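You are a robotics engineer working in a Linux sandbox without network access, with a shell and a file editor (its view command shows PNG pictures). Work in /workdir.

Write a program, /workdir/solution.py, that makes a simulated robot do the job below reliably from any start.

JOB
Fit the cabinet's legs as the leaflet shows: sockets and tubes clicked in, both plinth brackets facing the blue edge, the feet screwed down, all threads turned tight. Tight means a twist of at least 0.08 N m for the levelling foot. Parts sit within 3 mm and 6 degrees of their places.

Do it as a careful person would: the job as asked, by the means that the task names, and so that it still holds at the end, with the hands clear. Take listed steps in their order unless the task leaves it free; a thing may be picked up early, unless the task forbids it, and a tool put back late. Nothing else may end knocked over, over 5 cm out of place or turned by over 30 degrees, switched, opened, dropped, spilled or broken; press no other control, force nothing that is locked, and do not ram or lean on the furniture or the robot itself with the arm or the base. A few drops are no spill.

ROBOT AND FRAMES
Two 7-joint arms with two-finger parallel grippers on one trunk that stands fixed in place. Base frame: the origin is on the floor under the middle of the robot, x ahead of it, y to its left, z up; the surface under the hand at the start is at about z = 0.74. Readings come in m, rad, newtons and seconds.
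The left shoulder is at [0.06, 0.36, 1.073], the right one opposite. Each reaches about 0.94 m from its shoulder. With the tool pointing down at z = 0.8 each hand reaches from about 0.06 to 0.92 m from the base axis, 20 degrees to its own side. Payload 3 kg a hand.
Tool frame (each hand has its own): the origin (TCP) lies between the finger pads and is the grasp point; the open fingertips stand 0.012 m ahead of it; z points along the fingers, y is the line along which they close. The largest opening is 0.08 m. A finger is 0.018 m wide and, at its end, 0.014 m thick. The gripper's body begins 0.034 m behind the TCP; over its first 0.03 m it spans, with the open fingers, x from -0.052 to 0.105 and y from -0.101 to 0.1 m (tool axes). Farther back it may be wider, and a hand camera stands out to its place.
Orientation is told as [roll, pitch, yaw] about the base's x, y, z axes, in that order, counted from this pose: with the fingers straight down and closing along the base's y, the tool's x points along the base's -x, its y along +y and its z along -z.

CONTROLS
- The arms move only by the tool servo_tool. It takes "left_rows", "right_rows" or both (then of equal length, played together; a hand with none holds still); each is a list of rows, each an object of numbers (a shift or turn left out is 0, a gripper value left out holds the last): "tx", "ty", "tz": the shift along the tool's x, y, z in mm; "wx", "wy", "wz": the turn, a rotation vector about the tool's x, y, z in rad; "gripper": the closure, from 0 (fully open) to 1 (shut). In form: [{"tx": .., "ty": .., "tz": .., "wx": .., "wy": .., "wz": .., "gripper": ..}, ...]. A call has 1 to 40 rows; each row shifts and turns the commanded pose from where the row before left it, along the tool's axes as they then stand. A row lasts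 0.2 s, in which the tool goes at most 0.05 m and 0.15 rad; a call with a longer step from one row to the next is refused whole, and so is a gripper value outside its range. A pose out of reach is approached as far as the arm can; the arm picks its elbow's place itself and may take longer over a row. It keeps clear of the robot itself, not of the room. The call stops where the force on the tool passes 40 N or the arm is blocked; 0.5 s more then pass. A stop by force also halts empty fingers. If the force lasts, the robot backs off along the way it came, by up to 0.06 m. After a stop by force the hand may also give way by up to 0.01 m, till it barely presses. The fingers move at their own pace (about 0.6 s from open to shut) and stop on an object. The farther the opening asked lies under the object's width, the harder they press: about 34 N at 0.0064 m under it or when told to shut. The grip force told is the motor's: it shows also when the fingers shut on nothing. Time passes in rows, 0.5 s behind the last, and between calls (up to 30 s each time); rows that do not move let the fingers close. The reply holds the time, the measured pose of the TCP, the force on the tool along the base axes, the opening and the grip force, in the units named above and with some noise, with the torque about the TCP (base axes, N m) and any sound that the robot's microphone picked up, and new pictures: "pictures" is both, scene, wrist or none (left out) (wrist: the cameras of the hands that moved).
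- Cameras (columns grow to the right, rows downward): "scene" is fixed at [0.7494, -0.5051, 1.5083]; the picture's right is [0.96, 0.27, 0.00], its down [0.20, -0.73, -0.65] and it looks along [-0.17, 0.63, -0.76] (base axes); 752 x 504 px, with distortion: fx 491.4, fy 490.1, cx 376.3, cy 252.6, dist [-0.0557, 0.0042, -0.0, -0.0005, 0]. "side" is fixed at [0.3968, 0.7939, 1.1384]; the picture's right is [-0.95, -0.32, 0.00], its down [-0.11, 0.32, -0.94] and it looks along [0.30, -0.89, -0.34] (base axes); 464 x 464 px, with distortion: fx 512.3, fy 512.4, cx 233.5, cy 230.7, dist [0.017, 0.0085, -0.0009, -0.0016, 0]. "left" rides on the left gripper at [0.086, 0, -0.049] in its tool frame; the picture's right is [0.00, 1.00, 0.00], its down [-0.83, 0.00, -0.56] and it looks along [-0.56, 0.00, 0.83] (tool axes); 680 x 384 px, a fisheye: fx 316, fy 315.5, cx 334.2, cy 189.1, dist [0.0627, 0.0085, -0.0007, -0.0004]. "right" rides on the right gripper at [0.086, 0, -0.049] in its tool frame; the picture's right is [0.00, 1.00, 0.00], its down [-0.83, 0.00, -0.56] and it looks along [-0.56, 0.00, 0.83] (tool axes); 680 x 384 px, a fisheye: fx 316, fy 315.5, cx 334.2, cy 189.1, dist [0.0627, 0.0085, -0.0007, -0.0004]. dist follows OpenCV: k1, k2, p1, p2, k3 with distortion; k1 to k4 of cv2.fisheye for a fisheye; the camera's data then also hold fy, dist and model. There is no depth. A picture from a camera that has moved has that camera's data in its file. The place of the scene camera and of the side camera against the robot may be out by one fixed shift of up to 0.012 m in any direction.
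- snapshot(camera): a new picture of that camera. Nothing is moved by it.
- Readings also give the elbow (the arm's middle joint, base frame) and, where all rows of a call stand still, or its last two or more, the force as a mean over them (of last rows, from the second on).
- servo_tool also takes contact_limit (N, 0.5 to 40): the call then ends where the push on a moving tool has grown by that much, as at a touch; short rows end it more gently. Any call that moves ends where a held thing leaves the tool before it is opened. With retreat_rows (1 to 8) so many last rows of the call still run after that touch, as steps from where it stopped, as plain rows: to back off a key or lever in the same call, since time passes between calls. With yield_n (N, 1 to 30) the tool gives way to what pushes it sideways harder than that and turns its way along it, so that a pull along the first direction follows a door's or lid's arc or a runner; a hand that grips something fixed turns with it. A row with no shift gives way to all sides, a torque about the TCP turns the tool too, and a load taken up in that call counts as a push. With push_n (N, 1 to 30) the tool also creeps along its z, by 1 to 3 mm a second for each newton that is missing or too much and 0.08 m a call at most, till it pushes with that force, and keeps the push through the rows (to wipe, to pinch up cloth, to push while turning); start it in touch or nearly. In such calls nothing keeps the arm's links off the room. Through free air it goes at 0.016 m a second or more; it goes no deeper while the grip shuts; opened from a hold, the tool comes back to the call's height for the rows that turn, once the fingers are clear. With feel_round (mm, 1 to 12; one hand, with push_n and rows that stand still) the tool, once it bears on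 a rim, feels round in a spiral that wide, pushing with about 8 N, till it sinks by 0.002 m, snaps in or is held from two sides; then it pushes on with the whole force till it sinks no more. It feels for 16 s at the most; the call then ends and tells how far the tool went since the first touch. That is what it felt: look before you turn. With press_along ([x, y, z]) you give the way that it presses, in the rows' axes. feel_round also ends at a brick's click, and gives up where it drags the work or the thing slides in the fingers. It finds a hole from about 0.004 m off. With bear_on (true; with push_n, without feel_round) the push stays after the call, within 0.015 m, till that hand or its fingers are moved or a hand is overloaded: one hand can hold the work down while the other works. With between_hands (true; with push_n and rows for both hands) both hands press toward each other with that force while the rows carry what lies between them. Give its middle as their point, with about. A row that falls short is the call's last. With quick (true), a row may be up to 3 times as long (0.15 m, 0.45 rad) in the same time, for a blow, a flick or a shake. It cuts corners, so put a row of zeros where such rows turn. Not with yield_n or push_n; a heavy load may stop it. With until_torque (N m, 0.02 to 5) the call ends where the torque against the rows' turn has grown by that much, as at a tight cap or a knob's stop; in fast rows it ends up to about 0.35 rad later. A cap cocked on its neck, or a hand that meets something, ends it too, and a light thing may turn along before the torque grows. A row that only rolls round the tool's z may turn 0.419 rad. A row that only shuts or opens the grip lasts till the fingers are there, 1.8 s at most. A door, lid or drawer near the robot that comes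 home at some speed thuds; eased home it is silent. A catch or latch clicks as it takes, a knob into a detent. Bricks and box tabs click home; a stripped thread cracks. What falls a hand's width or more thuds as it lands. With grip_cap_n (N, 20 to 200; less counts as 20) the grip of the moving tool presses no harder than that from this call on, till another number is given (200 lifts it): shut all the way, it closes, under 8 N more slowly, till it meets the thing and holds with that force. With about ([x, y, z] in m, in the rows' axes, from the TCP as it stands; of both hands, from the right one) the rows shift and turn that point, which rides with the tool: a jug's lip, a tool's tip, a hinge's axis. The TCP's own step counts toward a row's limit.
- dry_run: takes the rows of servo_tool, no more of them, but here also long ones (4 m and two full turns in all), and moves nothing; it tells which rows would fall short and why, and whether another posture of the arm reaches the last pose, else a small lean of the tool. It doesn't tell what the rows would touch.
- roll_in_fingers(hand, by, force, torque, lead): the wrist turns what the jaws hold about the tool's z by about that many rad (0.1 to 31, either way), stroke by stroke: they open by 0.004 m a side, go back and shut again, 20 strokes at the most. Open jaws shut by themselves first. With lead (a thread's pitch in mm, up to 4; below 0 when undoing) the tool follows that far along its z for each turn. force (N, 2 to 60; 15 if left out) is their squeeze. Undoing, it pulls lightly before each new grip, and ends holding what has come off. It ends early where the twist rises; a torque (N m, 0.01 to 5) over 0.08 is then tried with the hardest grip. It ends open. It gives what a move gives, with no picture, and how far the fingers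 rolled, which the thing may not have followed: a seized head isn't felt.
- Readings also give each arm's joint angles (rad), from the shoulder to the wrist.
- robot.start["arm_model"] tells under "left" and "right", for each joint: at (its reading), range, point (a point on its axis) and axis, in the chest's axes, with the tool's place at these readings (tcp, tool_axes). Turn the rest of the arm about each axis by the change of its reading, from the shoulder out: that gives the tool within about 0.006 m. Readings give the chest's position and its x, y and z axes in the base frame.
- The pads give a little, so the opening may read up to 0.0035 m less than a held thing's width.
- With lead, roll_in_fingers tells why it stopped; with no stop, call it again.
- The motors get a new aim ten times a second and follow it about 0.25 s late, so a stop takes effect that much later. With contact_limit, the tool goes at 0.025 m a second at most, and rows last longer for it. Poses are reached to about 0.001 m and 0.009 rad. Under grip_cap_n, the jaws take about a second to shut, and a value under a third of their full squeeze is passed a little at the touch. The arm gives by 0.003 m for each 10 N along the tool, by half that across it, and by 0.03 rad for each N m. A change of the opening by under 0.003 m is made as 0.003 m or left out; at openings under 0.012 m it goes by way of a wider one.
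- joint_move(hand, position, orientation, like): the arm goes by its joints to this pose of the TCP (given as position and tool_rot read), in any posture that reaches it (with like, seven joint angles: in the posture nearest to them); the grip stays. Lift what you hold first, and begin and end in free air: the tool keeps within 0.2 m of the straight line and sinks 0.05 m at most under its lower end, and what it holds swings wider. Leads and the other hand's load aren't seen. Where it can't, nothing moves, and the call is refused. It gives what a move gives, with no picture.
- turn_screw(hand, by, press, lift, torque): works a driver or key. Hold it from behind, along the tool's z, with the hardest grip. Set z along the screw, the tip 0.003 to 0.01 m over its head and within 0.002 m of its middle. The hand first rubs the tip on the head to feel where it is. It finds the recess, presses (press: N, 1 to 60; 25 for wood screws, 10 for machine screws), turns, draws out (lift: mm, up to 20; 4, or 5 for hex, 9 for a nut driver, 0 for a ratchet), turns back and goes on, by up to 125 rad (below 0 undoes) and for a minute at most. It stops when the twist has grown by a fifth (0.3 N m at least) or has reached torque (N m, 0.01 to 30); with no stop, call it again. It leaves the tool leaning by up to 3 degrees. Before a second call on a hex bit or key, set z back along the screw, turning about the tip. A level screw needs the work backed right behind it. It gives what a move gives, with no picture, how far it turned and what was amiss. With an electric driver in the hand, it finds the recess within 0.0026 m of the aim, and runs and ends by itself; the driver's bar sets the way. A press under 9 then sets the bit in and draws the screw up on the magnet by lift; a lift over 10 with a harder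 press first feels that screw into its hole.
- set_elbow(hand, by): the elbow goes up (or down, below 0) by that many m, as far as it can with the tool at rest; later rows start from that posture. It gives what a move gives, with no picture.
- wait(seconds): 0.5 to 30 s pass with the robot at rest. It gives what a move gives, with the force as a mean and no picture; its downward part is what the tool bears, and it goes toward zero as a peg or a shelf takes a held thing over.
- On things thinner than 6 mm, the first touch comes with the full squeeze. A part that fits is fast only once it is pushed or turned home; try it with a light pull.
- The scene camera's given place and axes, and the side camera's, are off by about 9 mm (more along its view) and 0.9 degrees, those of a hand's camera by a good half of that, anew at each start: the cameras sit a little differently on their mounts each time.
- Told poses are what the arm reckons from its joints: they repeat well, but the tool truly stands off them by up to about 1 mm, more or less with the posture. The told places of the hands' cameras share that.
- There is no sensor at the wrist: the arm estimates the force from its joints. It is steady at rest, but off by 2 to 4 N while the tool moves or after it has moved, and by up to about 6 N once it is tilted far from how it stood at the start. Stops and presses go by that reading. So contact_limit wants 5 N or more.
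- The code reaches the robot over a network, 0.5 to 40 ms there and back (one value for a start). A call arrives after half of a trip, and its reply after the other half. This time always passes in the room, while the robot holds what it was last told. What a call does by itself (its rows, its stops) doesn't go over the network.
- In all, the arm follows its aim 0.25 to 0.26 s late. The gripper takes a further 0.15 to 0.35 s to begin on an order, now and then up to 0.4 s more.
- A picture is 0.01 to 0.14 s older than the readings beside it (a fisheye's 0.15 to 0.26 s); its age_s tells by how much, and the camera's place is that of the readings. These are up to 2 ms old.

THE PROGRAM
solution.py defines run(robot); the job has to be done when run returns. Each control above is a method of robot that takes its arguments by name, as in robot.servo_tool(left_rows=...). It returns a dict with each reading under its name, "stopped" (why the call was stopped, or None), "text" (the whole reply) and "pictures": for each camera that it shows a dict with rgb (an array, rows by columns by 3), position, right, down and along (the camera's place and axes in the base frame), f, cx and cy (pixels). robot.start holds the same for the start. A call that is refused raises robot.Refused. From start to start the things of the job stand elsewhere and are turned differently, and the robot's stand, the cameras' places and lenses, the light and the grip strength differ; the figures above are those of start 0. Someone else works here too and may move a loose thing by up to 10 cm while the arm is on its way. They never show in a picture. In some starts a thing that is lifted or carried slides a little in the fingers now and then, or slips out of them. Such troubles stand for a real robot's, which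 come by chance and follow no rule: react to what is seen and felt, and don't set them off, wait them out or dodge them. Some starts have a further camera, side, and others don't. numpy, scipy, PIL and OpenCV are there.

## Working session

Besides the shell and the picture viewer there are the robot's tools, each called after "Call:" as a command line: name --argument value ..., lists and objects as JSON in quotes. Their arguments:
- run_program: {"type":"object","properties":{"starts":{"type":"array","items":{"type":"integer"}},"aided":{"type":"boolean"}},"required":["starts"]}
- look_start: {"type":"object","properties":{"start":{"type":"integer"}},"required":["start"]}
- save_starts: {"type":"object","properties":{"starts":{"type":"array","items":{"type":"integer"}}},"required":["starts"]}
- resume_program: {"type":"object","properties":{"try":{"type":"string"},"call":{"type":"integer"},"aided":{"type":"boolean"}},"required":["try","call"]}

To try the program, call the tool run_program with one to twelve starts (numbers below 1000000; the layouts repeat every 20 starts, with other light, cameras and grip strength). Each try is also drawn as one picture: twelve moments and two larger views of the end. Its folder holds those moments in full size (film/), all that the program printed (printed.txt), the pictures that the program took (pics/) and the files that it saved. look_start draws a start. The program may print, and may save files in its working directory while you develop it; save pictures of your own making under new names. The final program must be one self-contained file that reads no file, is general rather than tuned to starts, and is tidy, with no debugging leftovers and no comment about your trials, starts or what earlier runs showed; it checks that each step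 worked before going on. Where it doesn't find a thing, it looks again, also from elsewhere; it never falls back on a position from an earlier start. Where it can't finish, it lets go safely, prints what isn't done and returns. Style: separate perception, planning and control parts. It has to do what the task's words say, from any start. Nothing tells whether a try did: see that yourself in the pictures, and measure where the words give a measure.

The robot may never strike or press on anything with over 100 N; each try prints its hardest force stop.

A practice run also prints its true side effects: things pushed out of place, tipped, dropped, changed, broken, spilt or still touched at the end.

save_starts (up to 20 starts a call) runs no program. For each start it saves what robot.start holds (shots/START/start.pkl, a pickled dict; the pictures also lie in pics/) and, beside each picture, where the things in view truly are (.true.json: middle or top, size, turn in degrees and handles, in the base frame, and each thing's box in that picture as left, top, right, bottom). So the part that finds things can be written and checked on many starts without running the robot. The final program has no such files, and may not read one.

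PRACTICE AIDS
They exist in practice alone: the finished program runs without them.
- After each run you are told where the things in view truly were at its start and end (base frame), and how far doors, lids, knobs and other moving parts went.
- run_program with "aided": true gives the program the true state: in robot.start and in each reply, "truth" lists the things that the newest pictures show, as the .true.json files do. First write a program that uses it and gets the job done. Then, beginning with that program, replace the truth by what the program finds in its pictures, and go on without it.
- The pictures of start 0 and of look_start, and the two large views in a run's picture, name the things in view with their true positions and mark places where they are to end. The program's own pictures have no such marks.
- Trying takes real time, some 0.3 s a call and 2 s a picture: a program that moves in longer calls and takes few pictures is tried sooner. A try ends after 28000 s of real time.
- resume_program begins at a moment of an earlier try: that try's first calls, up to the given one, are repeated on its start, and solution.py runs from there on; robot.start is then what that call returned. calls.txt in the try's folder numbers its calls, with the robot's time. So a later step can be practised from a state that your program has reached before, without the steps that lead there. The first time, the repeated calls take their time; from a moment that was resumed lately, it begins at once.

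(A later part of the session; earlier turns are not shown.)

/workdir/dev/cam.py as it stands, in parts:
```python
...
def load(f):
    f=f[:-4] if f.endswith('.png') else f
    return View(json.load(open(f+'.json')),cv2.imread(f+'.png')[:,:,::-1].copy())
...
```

```bash
cd /workdir; cut -c1-420 runs/010_start0/sum.txt | sed -E 's/ +/ /g; s/tw False //'; tail -n +4 runs/010_start8/sum.txt | sed -E 's/ +/ /g; s/tw True //; s/F \[[^]]*\]//' | cut -c1-220
```

```text
{'stopped': None, 'text': 'left hand would fall short: row 1 (row 1: the arm is stretched; short by 0.293 m and 0.0 rad; no clear posture reaches the last pose from here)', 'left hand would fall short': 'row 1 (row 1: the arm is stretched; short by 0.293 m and 0.0 rad; no clear posture reaches the last pose from here)', 'truth': [{'name': 'plinth bracket', 'centre': [0.788, 0.308, 0.77], 'size': [0.044, 0.045, 0.024]
{'stopped': None, 'text': 'left hand would fall short: row 1 (row 1: joint 2, 7 at its end (1 is at the shoulder); short by 0.002 m and 0.297 rad; another posture of the arm reaches the last pose)', 'left hand would fall short': 'row 1 (row 1: joint 2, 7 at its end (1 is at the shoulder); short by 0.002 m and 0.297 rad; another posture of the arm reaches the last pose)', 'truth': [{'name': 'plinth bracket', 'centre':
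{'stopped': None, 'text': 'every row is in reach', 'every row is in reach': '', 'truth': [{'name': 'plinth bracket', 'centre': [0.788, 0.308, 0.77], 'size': [0.044, 0.045, 0.024], 'yaw': -90.0, 'tilt': 0, 'foot_top_z': [0.758, 0.782]}, {'name': 'plinth bracket', 'centre': [0.788, -0.208, 0.77], 'size': [0.044, 0.045, 0.024], 'yaw': -90.0, 'tilt': 0, 'foot_top_z': [0.758, 0.782]}, {'name': 'leg socket', 'centre': [0.5
socket off [ 0. -0.1] depth 3.5 end [-0.4 0. ] F [-1.5 -0.2 2.9] 
socket off [ 0.8 -0.9] depth 0.4 end [ 1.8 -0.5] F [-0.8 -0.8 0.7] STOP
socket off [0.3 1.2] depth 2.5 end [0.3 0.5] F [-0.2 -0.7 -1.4] STOP
socket off [-0.8 -0.4] depth 3.3 end [-0.5 -0.1] F [3.4 0.1 2.1] 
socket off [ 0.4 -2.1] depth 0.7 end [ 0.4 -1.7] F [-0.8 0.5 0.9] STOP
socket off [ 1.5 -0.2] depth 0.9 end [ 1.4 -0.1] F [ 1.1 -0.9 1.3] STOP
socket off [-0.1 2.1] depth 0.8 end [0.3 1.3] F [-0.4 -0.6 1.3] STOP
socket off [-1.8 -0.3] depth 3.2 end [-0.9 -0.3] F [ 4.3 -1.6 1.4] 
socket off [ 0.6 -3. ] depth 0.8 end [ 0.9 -2.8] F [-1.5 1.8 1.8] STOP
socket feel depth 7.5 [-1.1 0.2] [-0.5 -1.2 0.9] {'stopped': 'stopped in row 3 (left hand): it sank and bears again, or is held from two sides; the commanded pose is now the measured one', 'the left tool went since the first touch': [-0.0032, -0.0026, -0.0066], 'stopped in row 3 (left hand)': 'it sank and bears again, or is held from two sides; the commanded pose is now the measured one'}
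push [-11.3 5.3 29.4] {'heard': 'snap'}
[0.575, 0.15, 0.787] -90.0 0
tube off [ 0.1 -0.7] depth 1.6 end [ 0.3 -0.4] F [-1.4 -0.9 1.1] STOP
tube off [1.3 0. ] depth 1.6 end [ 0.7 -0.1] F [-2.1 0.3 0. ] STOP
tube off [0.1 1.3] depth 3.3 end [-0.2 1. ] F [0.3 0.6 2.6] STOP
tube off [-0.7 0.1] depth 23.3 end [-1. -0.2] F [ 1.4 -0.7 1.3] 
tube off [ 0. -1.8] depth 1.3 end [ 0.3 -1.3] F [ 0.1 -0.3 1.2] STOP
tube off [ 1.4 -0.1] depth 0.6 end [ 1. -0.2] F [-0.4 -0.8 0.1] STOP
tube off [-0.1 2.5] depth 18.9 end [-0.4 1.9] F [ 1.2 -1.4 0.8] STOP
tube off [-1.7 0.1] depth 7.5 end [-1.1 0.4] F [1.9 0. 0.6] STOP
tube off [-0.2 -2.6] depth -0.2 end [ 1. -4.] F [ 1. -1.7 0.8] STOP
tube feel depth 28.6 [-0.8 2.8] [-0.3 -0.6 2.9] {'stopped': 'stopped in row 3 (left hand): it sank and bears again, or is held from two sides; the commanded pose is now the measured one', 'the left tool went since the first touch': [-0.0035, -0.0004, -0.029], 'stopped in row 3 (left hand)': 'it sank and bears again, or is held from two sides; the commanded pose is now the measured one'}
push [-7.7 -3.1 27.7] {'heard': 'snap'}
[0.575, 0.15, 0.831] -90.0 0
bracket off [ 0.8 -0.4] depth 30.3 end [ 0.2 -0.3] F [0.7 0.9 2.2] 
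bracket off [ 1. -0.9] depth 0.8 end [ 1. -0.6] F [ 0.8 -0.1 0.8] STOP
bracket off [-0.5 1.1] depth 30.6 end [-0.2 0.8] F [-0.3 -0.1 0.9] 
bracket off [-0.6 -0.4] depth 30.8 end [0. 0.] F [ 1.4 -1.3 0.4] 
bracket off [ 0.2 -0.9] depth 0.8 end [ 0.3 -0.8] F [ 2.2 -0.6 0.8] STOP
bracket off [-0.2 2.2] depth 1.1 end [-0.3 1.2] F [-0.2 -0.6 0.8] STOP
bracket off [ 0.1 -2.8] depth -1.1 end [ 0.4 -2.6] F [-0.2 -0.1 0.4] STOP
bracket feel depth 55.7 [0.7 0.3] [0.5 0.8 0.6] {'stopped': 'stopped in row 3 (left hand): it sank and bears again, or is held from two sides; the commanded pose is now the measured one', 'the left tool went since the first touch': [-0.0015, -0.0008, -0.055], 'stopped in row 3 (left hand)': 'it sank and bears again, or is held from two sides; the commanded pose is now the measured one'}
[0.573, 0.15, 0.823] -90.0 0
foot off [ 0. -0.2] depth 20.3 end [-0.1 0.3] F [-0.7 0.1 0.7] 
foot off [1.9 0.1] depth -0.6 end [ 1.3 -0.1] F [ 0. -1. 0.1] STOP
foot off [0.2 0.7] depth 20.2 end [-0.6 0.7] F [-0.6 -2.8 0. ] STOP
foot off [-1.1 0.2] depth 20.4 end [-1.3 0.8] F [-0.1 1.4 -1.4] 
foot off [ 0.1 -2. ] depth -2.7 end [ 0.3 -2. ] F [1.6 1.3 1.1] STOP
foot off [1.9 0.4] depth -2.7 end [1.9 0.4] F [ 0.1 -1.6 0.2] STOP
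foot off [0. 1.6] depth -0.7 end [-0.2 1.7] F [-0.9 -2.3 1.7] STOP
foot off [-2.1 0.1] depth 20.2 end [-1.6 0.4] F [-1.5 0.2 1. ] 
foot off [ 0.4 -2.8] depth -3.0 end [ 0.1 -3. ] F [ 0.5 -0.8 1.9] STOP
foot feel depth 20.1 [-0.5 1. ] [-0.4 -0.5 1.5] {'stopped': 'stopped in row 3 (left hand): it sank and bears again, or is held from two sides; the commanded pose is now the measured one', 'the left tool went since the first touch': [-0.0029, -0.0009, -0.0223], 'stopped in row 3 (left hand)': 'it sank and bears again, or is held from two sides; the commanded pose is now the measured one'}
[0.575, 0.151, 0.897] -96.0 0
roll 0.15 334.7 {'stopped': 'the twist at the wrist rose to the torque asked for', 'fingers rolled': 18.71, 'strokes': 8} [0.574 0.1506 0.9164] [0.575, 0.151, 0.885] -91.0 -89.0
roll 0.3 347.5 {'stopped': 'the twist at the wrist rose to the torque asked for', 'fingers rolled': 0.035, 'strokes': 2} [0.5744 0.1505 0.9163] [0.575, 0.151, 0.885] -91.0 -89.0
roll 0.5 360.2 {'stopped': 'the twist at the wrist rose to the torque asked for', 'fingers rolled': 0.035, 'strokes': 2} [0.574 0.1505 0.916 ] [0.575, 0.151, 0.885] -93.0 -89.0
roll 0.8 373.2 {'stopped': 'the twist at the wrist rose to the torque asked for', 'fingers rolled': 0.279, 'strokes': 2} [0.5734 0.1506 0.916 ] [0.575, 0.151, 0.885] -93.0 -89.0
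roll 1.2 381.4 {'fingers rolled': 0.995, 'strokes': 1} [0.5736 0.152 0.916 ] [0.575, 0.151, 0.885] -95.0 -89.0
roll 2 396.6 {'fingers rolled': 0.995, 'strokes': 2} [0.5742 0.1513 0.9157] [0.575, 0.151, 0.885] -95.0 -89.0
socket off [ 0.7 -0.2] depth 2.9 end [ 0.3 -0.6]  
socket off [ 1.6 -0.6] depth 1.0 end [ 1.1 -0.4]  STOP
socket off [0.2 1.3] depth 3.2 end [-0.1 -0.2]  
socket off [-0.8 0.1] depth 3.0 end [-0.3 -0.4]  
socket off [-0.2 -1.6] depth 0.4 end [-0.2 -2.1]  STOP
socket off [1.7 0.1] depth 0.4 end [ 1.7 -0.3]  STOP
socket off [-0.6 2. ] depth 0.1 end [0.2 1.9]  STOP
socket off [-1.9 0.3] depth 2.7 end [-0.8 -0.3]  
socket off [ 0.3 -3. ] depth 0.3 end [-0.2 -3.4]  STOP
socket feel depth 5.9 [-0.7 0. ] [ 2.6 -0.9 0.2] {'stopped': 'stopped in row 3 (left hand): it sank and bears again, or is held from two sides; the commanded pose is now the measured one', 'the left tool went since the f
push [-7. 3.1 29.3] {'heard': 'snap'}
[0.575, 0.15, 0.787] -91.0 0
tube off [0. 0.1] depth 25.6 end [0.2 0. ]  
tube off [1.3 0.2] depth 20.9 end [1. 0.5]  STOP
tube off [0. 1.3] depth -1.4 end [-0.2 0.8]  STOP
tube off [-1.1 0.4] depth 15.3 end [-1.2 0.5]  STOP
tube off [ 0.3 -1.6] depth 12.9 end [ 0.1 -1.5]  STOP
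tube off [ 1.3 -0.1] depth 20.8 end [ 1.6 -0.1]  STOP
tube off [0.1 1.5] depth 12.5 end [-0.1 1.7]  STOP
tube off [-1.6 0. ] depth 8.2 end [-1.7 -0.7]  STOP
tube off [ 0. -2.9] depth 13.6 end [-0.1 -2.9]  STOP
tube feel depth 21.0 [-0.7 -1.3] [-0.8 -1.5 0.2] {'stopped': 'stopped in row 3 (left hand): it sank and bears again, or is held from two sides; the commanded pose is now the measured one', 'the left tool went since the f
push [-12.9 5. 32.6] {'heard': 'snap'}
[0.576, 0.15, 0.84] -88.0 2
bracket off [ 0.3 -0.7] depth 9.1 end [ 0.6 -1. ]  STOP
bracket off [0.8 0.1] depth 29.8 end [1.5 0.5]  
bracket off [0.1 0.8] depth 8.0 end [0.7 0.1]  STOP
bracket off [-0.1 0.3] depth 3.5 end [ 0. -0.3]  STOP
bracket off [-0.2 -0.4] depth 7.6 end [ 0.5 -0.6]  STOP
bracket off [0.2 1. ] depth 7.4 end [0.5 0.4]  STOP
bracket off [ 0.3 -3. ] depth 18.7 end [ 0.6 -2.9]  STOP
bracket feel depth 46.5 [0.6 2.7] [ 2.6 -1.7 -0.2] {'stopped': 'stopped in row 3 (left hand): it sank and bears again, or is held from two sides; the commanded pose is now the measured one', 'the left tool went since the
[0.572, 0.153, 0.831] -90.0 2
foot off [0. 0.] depth -4.6 end [0.4 1. ]  STOP
foot off [0.7 0.3] depth 14.7 end [ 1.7 -0.2]  STOP
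foot off [0.1 1. ] depth 14.4 end [-0.2 0.5]  STOP
foot off [-1. 0.5] depth 13.4 end [-0.3 -1. ]  STOP
foot off [ 0.1 -2.6] depth 5.0 end [ 0.2 -2.7]  STOP
foot off [ 1.3 -0.5] depth 13.0 end [0.9 0.3]  STOP
foot off [0.1 2. ] depth 13.0 end [-0.1 2. ]  STOP
foot off [-1.1 -0.7] depth 13.1 end [-0.8 -1. ]  STOP
foot off [ 0. -2.6] depth 0.0 end [-0.1 -2.5]  STOP
foot feel depth 13.1 [1.2 3.4] [ 0. -3. 3.1] {'the left tool went since the first touch': [-0.0001, 0.0015, 0.0]}
[0.575, 0.155, 0.905] -86.0 2
roll 0.15 356.1 {'stopped': 'the twist at the wrist rose to the torque asked for', 'fingers rolled': 18.71, 'strokes': 8} [0.5742 0.1522 0.9173] [0.575, 0.154, 0.893] -83.0 -88.0
roll 0.3 369.0 {'stopped': 'the twist at the wrist rose to the torque asked for', 'fingers rolled': 0.035, 'strokes': 2} [0.5741 0.1522 0.9172] [0.575, 0.154, 0.893] -86.0 -88.0
roll 0.5 382.0 {'stopped': 'the twist at the wrist rose to the torque asked for', 'fingers rolled': 0.035, 'strokes': 2} [0.5738 0.1522 0.9173] [0.575, 0.154, 0.893] -86.0 -88.0
roll 0.8 395.6 {'stopped': 'the twist at the wrist rose to the torque asked for', 'fingers rolled': 0.14, 'strokes': 2} [0.5745 0.1523 0.9172] [0.575, 0.154, 0.893] -87.0 -88.0
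roll 1.2 403.1 {'fingers rolled': 0.995, 'strokes': 1} [0.575 0.1527 0.9174] [0.575, 0.154, 0.893] -88.0 -88.0
roll 2 417.5 {'fingers rolled': 0.995, 'strokes': 1} [0.5758 0.1514 0.9177] [0.575, 0.154, 0.893] -88.0 -88.0
```

```bash
cd /workdir; ls; ls dev runs; cat dev/base.py
```

```text
dev
pics
runs
shots
solution.py
start0
dev:
a.png
all_scene.png
b.png
ba1.py
base.py
cam.py
mont.py
summ.py
t1.py
t2.py

runs:
002_start0
003_start0
003_start1
003_start15
003_start6
004_start0
005_start0
006_start0
007_start0
008_start0
009_start1
009_start2
009_start3
009_start4
009_start5
009_start6
009_start7
009_start8
010_start0
010_start8
import numpy as np, cv2, pickle
from scipy.spatial.transform import Rotation as Rot
R0=np.diag([-1.,1.,-1.])
def tool_R(rpy): return Rot.from_euler('xyz',rpy).as_matrix()@R0
def P(*a):
    with open('log.txt','a') as f: print(*a,file=f)
class Arm:
    def __init__(s,robot,side):
        s.robot=robot; s.side=side; s.take(robot.start); s.rebase()
    def rebase(s): s.cp=s.p.copy(); s.cR=s.R.copy()
    def take(s,r):
        s.r=r
        k=s.side
        if k+'_position' in r:
            s.p=np.array(r[k+'_position']); s.rpy=np.array(r[k+'_tool_rot']); s.R=tool_R(s.rpy)
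            s.F=np.array(r[k+'_wrist_force']); s.M=np.array(r[k+'_moment']); s.gap=r[k+'_finger_gap']; s.gf=r[k+'_finger_force']; s.q=r.get(k+'_joint angles')
        return r
    def rows(s,p,rpy=None,step=0.04,ang=0.14,grip=None):
        p0=s.cp; Ra=s.cR
        Rb=Ra if rpy is None else tool_R(rpy)
        d=np.array(p)-p0; w=Rot.from_matrix(Ra.T@Rb).as_rotvec()
        n=int(max(1,np.ceil(np.linalg.norm(d)/step),np.ceil(np.linalg.norm(w)/ang)))
        out=[];R=Ra
        for i in range(n):
            t=R.T@d/n*1000
            row=dict(tx=t[0],ty=t[1],tz=t[2],wx=w[0]/n,wy=w[1]/n,wz=w[2]/n)
            row={k:float(v) for k,v in row.items()}
            if grip is not None: row['gripper']=grip
            out.append(row); R=R@Rot.from_rotvec(w/n).as_matrix()
        return out
    def servo(s,rows,tag='',**kw):
        r=s.take(s.robot.servo_tool(**{s.side+'_rows':rows},**kw))
        for row in rows:
            s.cp=s.cp+s.cR@np.array([row.get(k,0) for k in('tx','ty','tz')])/1000
            s.cR=s.cR@Rot.from_rotvec([row.get(k,0) for k in('wx','wy','wz')]).as_matrix()
        s.log(tag)
        if r['stopped'] or 'push_n' in kw or 'yield_n' in kw: s.rebase()
        return r
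    def log(s,tag):
        r=s.r
        extra=[l for l in r['text'].split('\n') if not l.startswith(('left_','right_','chest','t:','left joints','right joints'))]
        P(f"{tag:7s}{s.side[0]} {r.get('t')} p={np.round(s.p*1000,1)} e={np.round((s.p-s.cp)*1000,1)} r={s.rpy} F={s.F} Mz={s.M[2]} g={s.gap*1e3:.1f}/{s.gf}",r.get('stopped') or '',extra or '')
    def move(s,p,rpy=None,step=0.04,grip=None,tag='move',**kw):
        return s.servo(s.rows(p,rpy,step=step,grip=grip),tag=tag,**kw)
    def look(s,p=None,rpy=None,pic='wrist'):
        return s.servo((s.rows(p,rpy) if p is not None else [])+[{}]*2,tag='look',pictures=pic)
    def grip(s,g,**kw): return s.servo([{'gripper':g}],'grip',**kw)
    def truth(s,name,near):
        r=s.robot.snapshot(camera='scene')
        T=[t for t in r['truth']['things']] if isinstance(r['truth'],dict) else r['truth']
        T=[t for t in T if name in t['name']]
        t=min(T,key=lambda t:np.linalg.norm(np.array(t['centre'][:2])-near[:2]))
        P('   truth',{k:v for k,v in t.items() if k!='box'}); return t
```

```bash
cd /workdir; cat dev/cam.py; cat dev/ba1.py; cat dev/mont.py
```

```text
import numpy as np, cv2, json
from scipy.spatial.transform import Rotation as Rot
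class View:
    def __init__(s,d,rgb=None):
        s.rgb=d['rgb'] if rgb is None else rgb
        s.c=np.array(d['position'],float)
        M=np.array([d['right'],d['down'],d['along']],float).T
        u,_,vt=np.linalg.svd(M); s.R=u@vt
        s.f=np.array([d['f'],d.get('fy',d['f'])]); s.pp=np.array([d['cx'],d['cy']]); s.k=np.array(d['dist']); s.fish=d['model']=='fisheye'
    def project(s,P,corr=None):
        R,c=s.R,s.c
        if corr is not None:
            c=c+R@corr[:3]; R=R@Rot.from_rotvec(corr[3:6]).as_matrix()
        Q=(P-c)@R
        if s.fish:
            r=np.hypot(Q[...,0],Q[...,1])+1e-12; th=np.arctan2(r,Q[...,2]); t2=th*th; k=s.k
            td=th*(1+t2*(k[0]+t2*(k[1]+t2*(k[2]+t2*k[3]))))
            return Q[...,:2]*(td/r)[...,None]*s.f+s.pp
        x=Q[...,0]/Q[...,2];y=Q[...,1]/Q[...,2];r2=x*x+y*y;k=s.k
        g=1+r2*(k[0]+r2*(k[1]+r2*k[4]))
        return np.stack([x*g+2*k[2]*x*y+k[3]*(r2+2*x*x),y*g+k[2]*(r2+2*y*y)+2*k[3]*x*y],-1)*s.f+s.pp
    def sample(s,P,corr=None):
        uv=s.project(P,corr).astype(np.float32)
        return cv2.remap(s.rgb,uv[...,0],uv[...,1],cv2.INTER_CUBIC)
    def ortho(s,c,half,res,corr=None):
        g=np.arange(-half,half+res/2,res)
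        X,Y=np.meshgrid(c[0]+g,c[1]+g,indexing='ij')
        return s.sample(np.stack([X,Y,np.full_like(X,c[2])],-1),corr)
def load(f):
    f=f[:-4] if f.endswith('.png') else f
    return View(json.load(open(f+'.json')),cv2.imread(f+'.png')[:,:,::-1].copy())
def show(ims,cols,out='/workdir/dev/a.png',g=0.7):
    H=max(i.shape[0] for i in ims);W=max(i.shape[1] for i in ims)
    ims=[np.pad(i,((0,H-i.shape[0]),(0,W-i.shape[1]),(0,0))) for i in ims]
    while len(ims)%cols: ims.append(np.zeros_like(ims[0]))
    im=np.vstack([np.hstack(ims[r:r+cols]) for r in range(0,len(ims),cols)])
    cv2.imwrite(out,(255*(im[:,:,::-1]/255.)**g).astype(np.uint8))
import sys; sys.path.insert(0,'/workdir/dev')
from cam import *
import glob
from scipy.optimize import least_squares
from scipy.ndimage import map_coordinates, gaussian_filter
def gray(v):
    if not hasattr(v,'g'): v.g=gaussian_filter(v.rgb.astype(np.float32).mean(2),0.6)
    return v.g
def unproject(v,uv):
    d=(uv-v.pp)/v.f; td=np.hypot(*d.T); th=td.copy();k=v.k
    for _ in range(8):
        t2=th*th; th=td/(1+t2*(k[0]+t2*(k[1]+t2*(k[2]+t2*k[3]))))
    return np.c_[d*(np.sin(th)/td)[:,None],np.cos(th)]
def edges(v,corr,C,r,pol,w,n=48):
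    a=np.arange(n)*2*np.pi/n; U=np.c_[np.cos(a),np.sin(a),0*a]
    o=np.linspace(-w,w,41)
    uv=v.project(C+U[:,None]*(r+o)[None,:,None],corr)
    ok=((uv>3)&(uv<[676,380])).all((1,2))&~((uv[...,1]>270)).any(1)
    I=map_coordinates(gray(v),[uv[...,1],uv[...,0]],order=3,mode='nearest')
    D=pol*np.gradient(I,axis=1)/np.linalg.norm(np.gradient(uv,axis=1),axis=2)
    j=D[:,1:-1].argmax(1)+1;i=np.arange(n)
    a_,b_,c_=D[i,j-1],D[i,j],D[i,j+1]
    ok&=(b_>3)&(j>1)&(j<39)
    f=0.5*(a_-c_)/np.minimum(a_-2*b_+c_,-1e-6)
    return v.project(C+U*(r+o[j]+f*(o[1]-o[0]))[:,None],corr)[ok]
def coarse(v,C,r,pol,half=0.018,corr=None):
    res=0.0005
    im=v.ortho(C,half+r+0.003,res,corr).astype(np.float32).mean(2); im=np.log(im+15)
    m=int((r+0.003)/res); Y,X=np.mgrid[-m:m+1,-m:m+1]; d=np.hypot(X,Y)*res-r
    K=(pol*d*np.exp(-d*d/2/0.0008**2)).astype(np.float32); K[K>0]/=K[K>0].sum();K[K<0]/=-K[K<0].sum()
    S=cv2.filter2D(im,-1,K)[m:-m,m:-m]; i,j=np.unravel_index(S.argmax(),S.shape)
    return C+np.array([i-(S.shape[0]-1)/2,j-(S.shape[1]-1)/2,0])*res,S.max()
F=[('hole',[.665+a,.05+b,.776],.0075,1) for a in(-.09,.09) for b in(-.1,.1)]
F+=[('tube',[.715,y,.858],.0115,1) for y in(.263,.353,-.163,-.253)]
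F+=[('sock',[x,y,.807],.0163,1) for x in (.54,.63) for y in(.263,.353)]
F+=[('brk',[.791,y,.782],.0165,1) for y in(.308,-.208)]
kinds=['hole','tube','sock','brk']
def solve(run,side):
    V=[load(f) for f in sorted(glob.glob(f'/workdir/runs/{run}/pics/*_{side}.png'))[1:]]
    C=np.array([f[1] for f in F]); corr=np.zeros(6); rad={f[0]:f[2] for f in F}
    for it in range(3):
        O=[]
        for vi,v in enumerate(V):
            for k,f in enumerate(F):
                uv=v.project(C[k],corr)
                if not(20<uv[0]<660 and 15<uv[1]<270) or np.linalg.norm(C[k]-v.c)>0.3: continue
                c=C[k]
                if it==0:
                    c,s=coarse(v,c,rad[f[0]],1)
                    if s<0.15: continue
                e=edges(v,corr,c,rad[f[0]],1,0.0018)
                if len(e)>30: O.append((vi,k,unproject(v,e)))
        used=sorted(set(o[1] for o in O))
        def res(x,split=False):
            out=[];Rc=Rot.from_rotvec(x[3:6]).as_matrix()
            for vi,k,d in O:
                v=V[vi];c=v.c+v.R@x[:3];D=d@(v.R@Rc).T
                P=x[11:].reshape(-1,3)[k]; t=(P[2]-c[2])/D[:,2]
                q=c[:2]+D[:,:2]*t[:,None]-P[:2]
                out.append((np.hypot(*q.T)-x[6+kinds.index(F[k][0])])*1000)
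            if split: return out
            return np.concatenate(out+[(x[11:]-C.ravel())*1,[x[10]]])
        x=np.r_[corr,[rad[k] for k in kinds],0,C.ravel()]
        s=least_squares(res,x,loss='soft_l1',f_scale=0.3,x_scale=1e-3); x=s.x
        corr=x[:6];rad=dict(zip(kinds,x[6:10]));C=x[11:].reshape(-1,3)
    print(run,side,'corr',np.round(corr[:3]*1e3,2),np.round(np.degrees(corr[3:]),2),'rad',{k:round(float(v)*1e3,2) for k,v in rad.items()},'rms',np.sqrt(np.mean(s.fun**2)).round(3),len(O))
    print('   ',' '.join(f"{F[k][0]}{np.round((C[k]-F[k][1])*1e3,1)}" for k in used if sum(o[1]==k for o in O)>2))
    return corr,C,V
if __name__=='__main__':
  for r in (0,1,6,15):
    for side in('left','right'): solve(f'003_start{r}',side)
import sys,cv2,numpy as np,os
# mont.py out cols scale files...
out,cols,sc=sys.argv[1],int(sys.argv[2]),float(sys.argv[3])
ims=[]
for f in sys.argv[4:]:
    crop=None
    if ':' in f: f,c=f.split(':'); crop=[int(v) for v in c.split(',')]
    im=cv2.imread(f)
    if crop: im=im[crop[1]:crop[3],crop[0]:crop[2]]
    if os.environ.get('G'): im=(255*(im/255.)**float(os.environ['G'])).astype(np.uint8)
    im=cv2.resize(im,None,fx=sc,fy=sc,interpolation=cv2.INTER_CUBIC if sc>=1 else cv2.INTER_AREA)
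    cv2.putText(im,os.path.basename(f)[:-4],(3,15),0,0.5,(0,255,255),1); ims.append(im)
H=max(i.shape[0] for i in ims);W=max(i.shape[1] for i in ims)
ims=[np.pad(i,((0,H-i.shape[0]),(0,W-i.shape[1]),(0,0))) for i in ims]
while len(ims)%cols: ims.append(np.zeros_like(ims[0]))
cv2.imwrite(out,np.vstack([np.hstack(ims[r:r+cols]) for r in range(0,len(ims),cols)]))
```

View /workdir/start0/pics/000_scene.png

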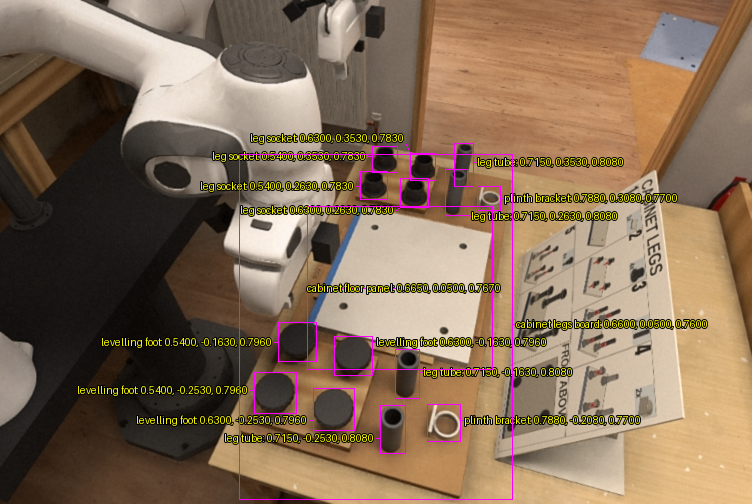

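```bash
cd /workdir; ls shots/0 shots/0/pics; ls runs/004_start0/pics | head -50; cat solution.py | tail -80; python3 -c "
import pickle
d=pickle.load(open('shots/3/start.pkl','rb'))
print(d.keys()); print({k:[kk for kk in v] for k,v in d['pictures'].items()}); print(d['text'][:1500])"
```

```text
shots/0:
pics
start.pkl

shots/0/pics:
000_left.json
000_left.png
000_left.true.json
000_right.json
000_right.png
000_right.true.json
000_scene.json
000_scene.png
000_scene.true.json
000_side.json
000_side.png
000_side.true.json
000_left.json
000_left.png
000_right.json
000_right.png
000_scene.json
000_scene.png
000_side.json
000_side.png
002_left.json
002_left.png
004_left.json
004_left.png
005_left.json
005_left.png
008_left.json
008_left.png
009_left.json
009_left.png
011_left.json
011_left.png
012_left.json
012_left.png
013_left.json
013_left.png
015_left.json
015_left.png
016_left.json
016_left.png
017_left.json
017_left.png
021_right.json
021_right.png
023_right.json
023_right.png
024_right.json
024_right.png
027_right.json
027_right.png
028_right.json
028_right.png
030_right.json
030_right.png
031_right.json
031_right.png
032_right.json
032_right.png
034_right.json
034_right.png
035_right.json
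035_right.png
    def take(s,r):
        s.r=r
        k=s.side
        if k+'_position' in r:
            s.p=np.array(r[k+'_position']); s.rpy=np.array(r[k+'_tool_rot']); s.R=tool_R(s.rpy)
            s.F=np.array(r[k+'_wrist_force']); s.M=np.array(r[k+'_moment']); s.gap=r[k+'_finger_gap']; s.gf=r[k+'_finger_force']; s.q=r.get(k+'_joint angles')
        return r
    def rows(s,p,rpy=None,step=0.04,ang=0.14,grip=None):
        p0=s.cp; Ra=s.cR
        Rb=Ra if rpy is None else tool_R(rpy)
        d=np.array(p)-p0; w=Rot.from_matrix(Ra.T@Rb).as_rotvec()
        n=int(max(1,np.ceil(np.linalg.norm(d)/step),np.ceil(np.linalg.norm(w)/ang)))
        out=[];R=Ra
        for i in range(n):
            t=R.T@d/n*1000
            row=dict(tx=t[0],ty=t[1],tz=t[2],wx=w[0]/n,wy=w[1]/n,wz=w[2]/n)
            row={k:float(v) for k,v in row.items()}
            if grip is not None: row['gripper']=grip
            out.append(row); R=R@Rot.from_rotvec(w/n).as_matrix()
        return out
    def servo(s,rows,tag='',**kw):
        r=s.take(s.robot.servo_tool(**{s.side+'_rows':rows},**kw))
        for row in rows:
            s.cp=s.cp+s.cR@np.array([row.get(k,0) for k in('tx','ty','tz')])/1000
            s.cR=s.cR@Rot.from_rotvec([row.get(k,0) for k in('wx','wy','wz')]).as_matrix()
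        s.log(tag)
        if r['stopped'] or 'push_n' in kw or 'yield_n' in kw: s.rebase()
        return r
    def log(s,tag):
        r=s.r
        extra=[l for l in r['text'].split('\n') if not l.startswith(('left_','right_','chest','t:','left joints','right joints'))]
        P(f"{tag:7s}{s.side[0]} {r.get('t')} p={np.round(s.p*1000,1)} e={np.round((s.p-s.cp)*1000,1)} r={s.rpy} F={s.F} Mz={s.M[2]} g={s.gap*1e3:.1f}/{s.gf}",r.get('stopped') or '',extra or '')
    def move(s,p,rpy=None,step=0.04,grip=None,tag='move',**kw):
        return s.servo(s.rows(p,rpy,step=step,grip=grip),tag=tag,**kw)
    def look(s,p=None,rpy=None,pic='wrist'):
        return s.servo((s.rows(p,rpy) if p is not None else [])+[{}]*2,tag='look',pictures=pic)
    def grip(s,g,**kw): return s.servo([{'gripper':g}],'grip',**kw)
    def truth(s,name,near):
        r=s.robot.snapshot(camera='scene')
        T=[t for t in r['truth']['things']] if isinstance(r['truth'],dict) else r['truth']
        T=[t for t in T if name in t['name']]
        t=min(T,key=lambda t:np.linalg.norm(np.array(t['centre'][:2])-near[:2]))
        P('   truth',{k:v for k,v in t.items() if k!='box'}); return t
def S(*a):
    with open('sum.txt','a') as f: print(*a,file=f)
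def extra(r): return {k:v for k,v in r.items() if not k.startswith(('left','right','chest','text','truth','pictures')) and k!='t' and v}
def hover(A,p):
    A.move([*A.cp[:2],p[2]],step=0.02); 
    if np.linalg.norm(A.p-A.cp)>0.0012: A.rebase()
    A.servo(A.rows(p,[0,0,0])+[{}])
    A.servo(A.rows(A.cp+np.r_[(p-A.p)[:2],0])+[{}])
def run(robot):
    L=Arm(robot,'left');R=Arm(robot,'right'); Z=[0,0,0]; A=L
    twist=robot.start['left_position'][1]>0.25
    R.move([0.45,-0.45,1.08],Z)
    S(robot.dry_run(left_rows=[{'tx':-600}])); S(robot.dry_run(left_rows=[{'tx':-20,'wz':-3.0}])); S(robot.dry_run(left_rows=[{'tx':-20,'wz':1.0}]))
    H=np.array([.575,.15])
    for name,src,zg,zr,dep,op in(('socket',(.54,.263),.795,.811,.004,.2),('tube',(.715,.263),.838,.891,.026,.3),('bracket',(.7908,.308),.780,.903,.03,.3),('foot',(.54,-.163),.827,.950,.02,0)):
        yaw=[0,0,0]
        A.move([*A.cp[:2],0.99]); A.move([*src,0.99],Z,grip=op); A.move([*src,zg+.03]); A.move([*src,zg],step=0.01); A.grip(1.0); A.move([*src,zr+.03]); A.move([*H,zr+.03])
        for off in((0,0),(1,0),(0,1),(-1,0),(0,-1.5),(1.5,0),(0,2),(-2,0),(0,-3)):
            if name=='bracket' and off[0] in(1.5,-2): continue
            t=H+np.array(off)/1000
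            hover(A,np.array([*t,zr+.003])); p0=A.p.copy()
            n=int((dep+.003)/.002)
            rows=[{'tz':(dep+.003)*1000/n,'wz':(0.05 if i<n/2 else -0.05)*twist} for i in range(n)]
            r=A.servo(rows,contact_limit=6)
            S(name,'tw',twist,'off',np.round((p0[:2]-H)*1e3,1),'depth %.1f'%((zr-A.p[2])*1e3),'end',np.round((A.p[:2]-H)*1e3,1),'F',A.F,'STOP' if r['stopped'] else '')
        hover(A,np.array([*(H+[.002,.002]),zr+.002]))
        r=A.servo([{}]*3,push_n=8,feel_round=4)
        S(name,'feel','depth %.1f'%((zr-A.p[2])*1e3),np.round((A.p[:2]-H)*1e3,1),A.F,extra(r))
        if name in('socket','tube'):
            if name=='tube': A.grip(0.5); A.grip(1.0)
            r=A.servo([{}]*10,push_n=30); S('push',A.F,extra(r))
        A.grip(op); t=A.truth(name,H); S(t['centre'],t['yaw'],t['tilt'])
        A.move([*A.cp[:2],0.99]); A.rebase()
    A.move([*H,0.928],step=0.02)
    for tq,by in((0.15,25),(0.3,1),(0.5,1),(0.8,1),(1.2,1),(2,1)):
        r=A.take(robot.roll_in_fingers(hand='left',by=by,force=15,torque=tq,lead=4)); t=A.truth('foot',H); b=A.truth('bracket',H)
        S('roll',tq,r['t'],extra(r),A.p,t['centre'],t['yaw'],b['yaw'])
dict_keys(['stopped', 'text', 't', 'left_position', 'left_tool_rot', 'left_wrist_force', 'left_moment', 'left_finger_gap', 'left_finger_force', 'left_joint angles', 'left_elbow', 'right_position', 'right_tool_rot', 'right_wrist_force', 'right_moment', 'right_finger_gap', 'right_finger_force', 'right_joint angles', 'right_elbow', 'chest position', 'chest axes', 'pictures', 'arm_model'])
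{'scene': ['position', 'right', 'down', 'along', 'f', 'cx', 'cy', 'fy', 'dist', 'model', 'age_s', 'rgb'], 'right': ['position', 'right', 'down', 'along', 'f', 'cx', 'cy', 'fy', 'dist', 'model', 'age_s', 'rgb'], 'left': ['position', 'right', 'down', 'along', 'f', 'cx', 'cy', 'fy', 'dist', 'model', 'age_s', 'rgb'], 'side': ['position', 'right', 'down', 'along', 'f', 'cx', 'cy', 'fy', 'dist', 'model', 'age_s', 'rgb']}
t: 0.0
left_position: [0.6024, 0.2591, 1.0575]
left_tool_rot: [0.0, 0.0, 0.0]
left_wrist_force: [0.0, 0.0, 0.0]
left_moment: [0.0, 0.0, 0.0]
left_finger_gap: 0.0799
left_finger_force: 0.0
left_joint angles: [0.127, 0.024, 0.058, 2.073, -0.002, 1.044, 0.185]
left_elbow: [0.1489, 0.344, 1.3871]
right_position: [0.6258, -0.2127, 1.0232]
right_tool_rot: [0.002, -0.005, -0.007]
right_wrist_force: [0.0, 0.0, 0.0]
right_moment: [0.0, 0.0, 0.0]
right_finger_gap: 0.0799
right_finger_force: 0.0
right_joint angles: [0.166, 0.155, 0.093, 2.0, -0.016, 0.983, 0.272]
right_elbow: [0.187, -0.331, 1.3731]
chest position: [-0.0001, 0.0, 1.0729]
chest axes: [[1.0, 0.0, 0.0], [0.0, 1.0, 0.0], [0.0, 0.0, 1.0]]
```

```bash
cd /workdir; python3 dev/mont.py dev/a.png 2 1 runs/004_start0/pics/000_left.png runs/004_start0/pics/000_right.png runs/004_start0/pics/004_left.png runs/004_start0/pics/008_left.png runs/004_start0/pics/012_left.png runs/004_start0/pics/016_left.png; cat runs/004_start0/calls.txt | head -40
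```

```text
1 2.9 s servo_tool
2 5.0 s servo_tool
3 6.7 s servo_tool
4 9.6 s servo_tool
5 12.2 s servo_tool
6 15.1 s servo_tool
7 18.0 s servo_tool
8 20.1 s servo_tool
9 21.8 s servo_tool
10 24.1 s servo_tool
11 25.8 s servo_tool
12 27.6 s servo_tool
13 28.9 s servo_tool
14 30.6 s servo_tool
15 32.3 s servo_tool
16 36.5 s servo_tool
17 38.3 s servo_tool
18 41.2 s servo_tool
19 43.8 s servo_tool
20 46.7 s servo_tool
21 49.6 s servo_tool
22 51.7 s servo_tool
23 53.5 s servo_tool
24 55.8 s servo_tool
25 57.5 s servo_tool
26 59.2 s servo_tool
27 60.5 s servo_tool
28 62.4 s servo_tool
29 63.9 s servo_tool
30 64.9 s wait
31 65.9 s wait
32 66.9 s wait
33 67.6 s servo_tool
34 68.3 s servo_tool
35 69.0 s servo_tool
36 69.7 s servo_tool
37 70.4 s servo_tool
38 71.1 s servo_tool
39 71.8 s servo_tool
40 72.5 s servo_tool
```

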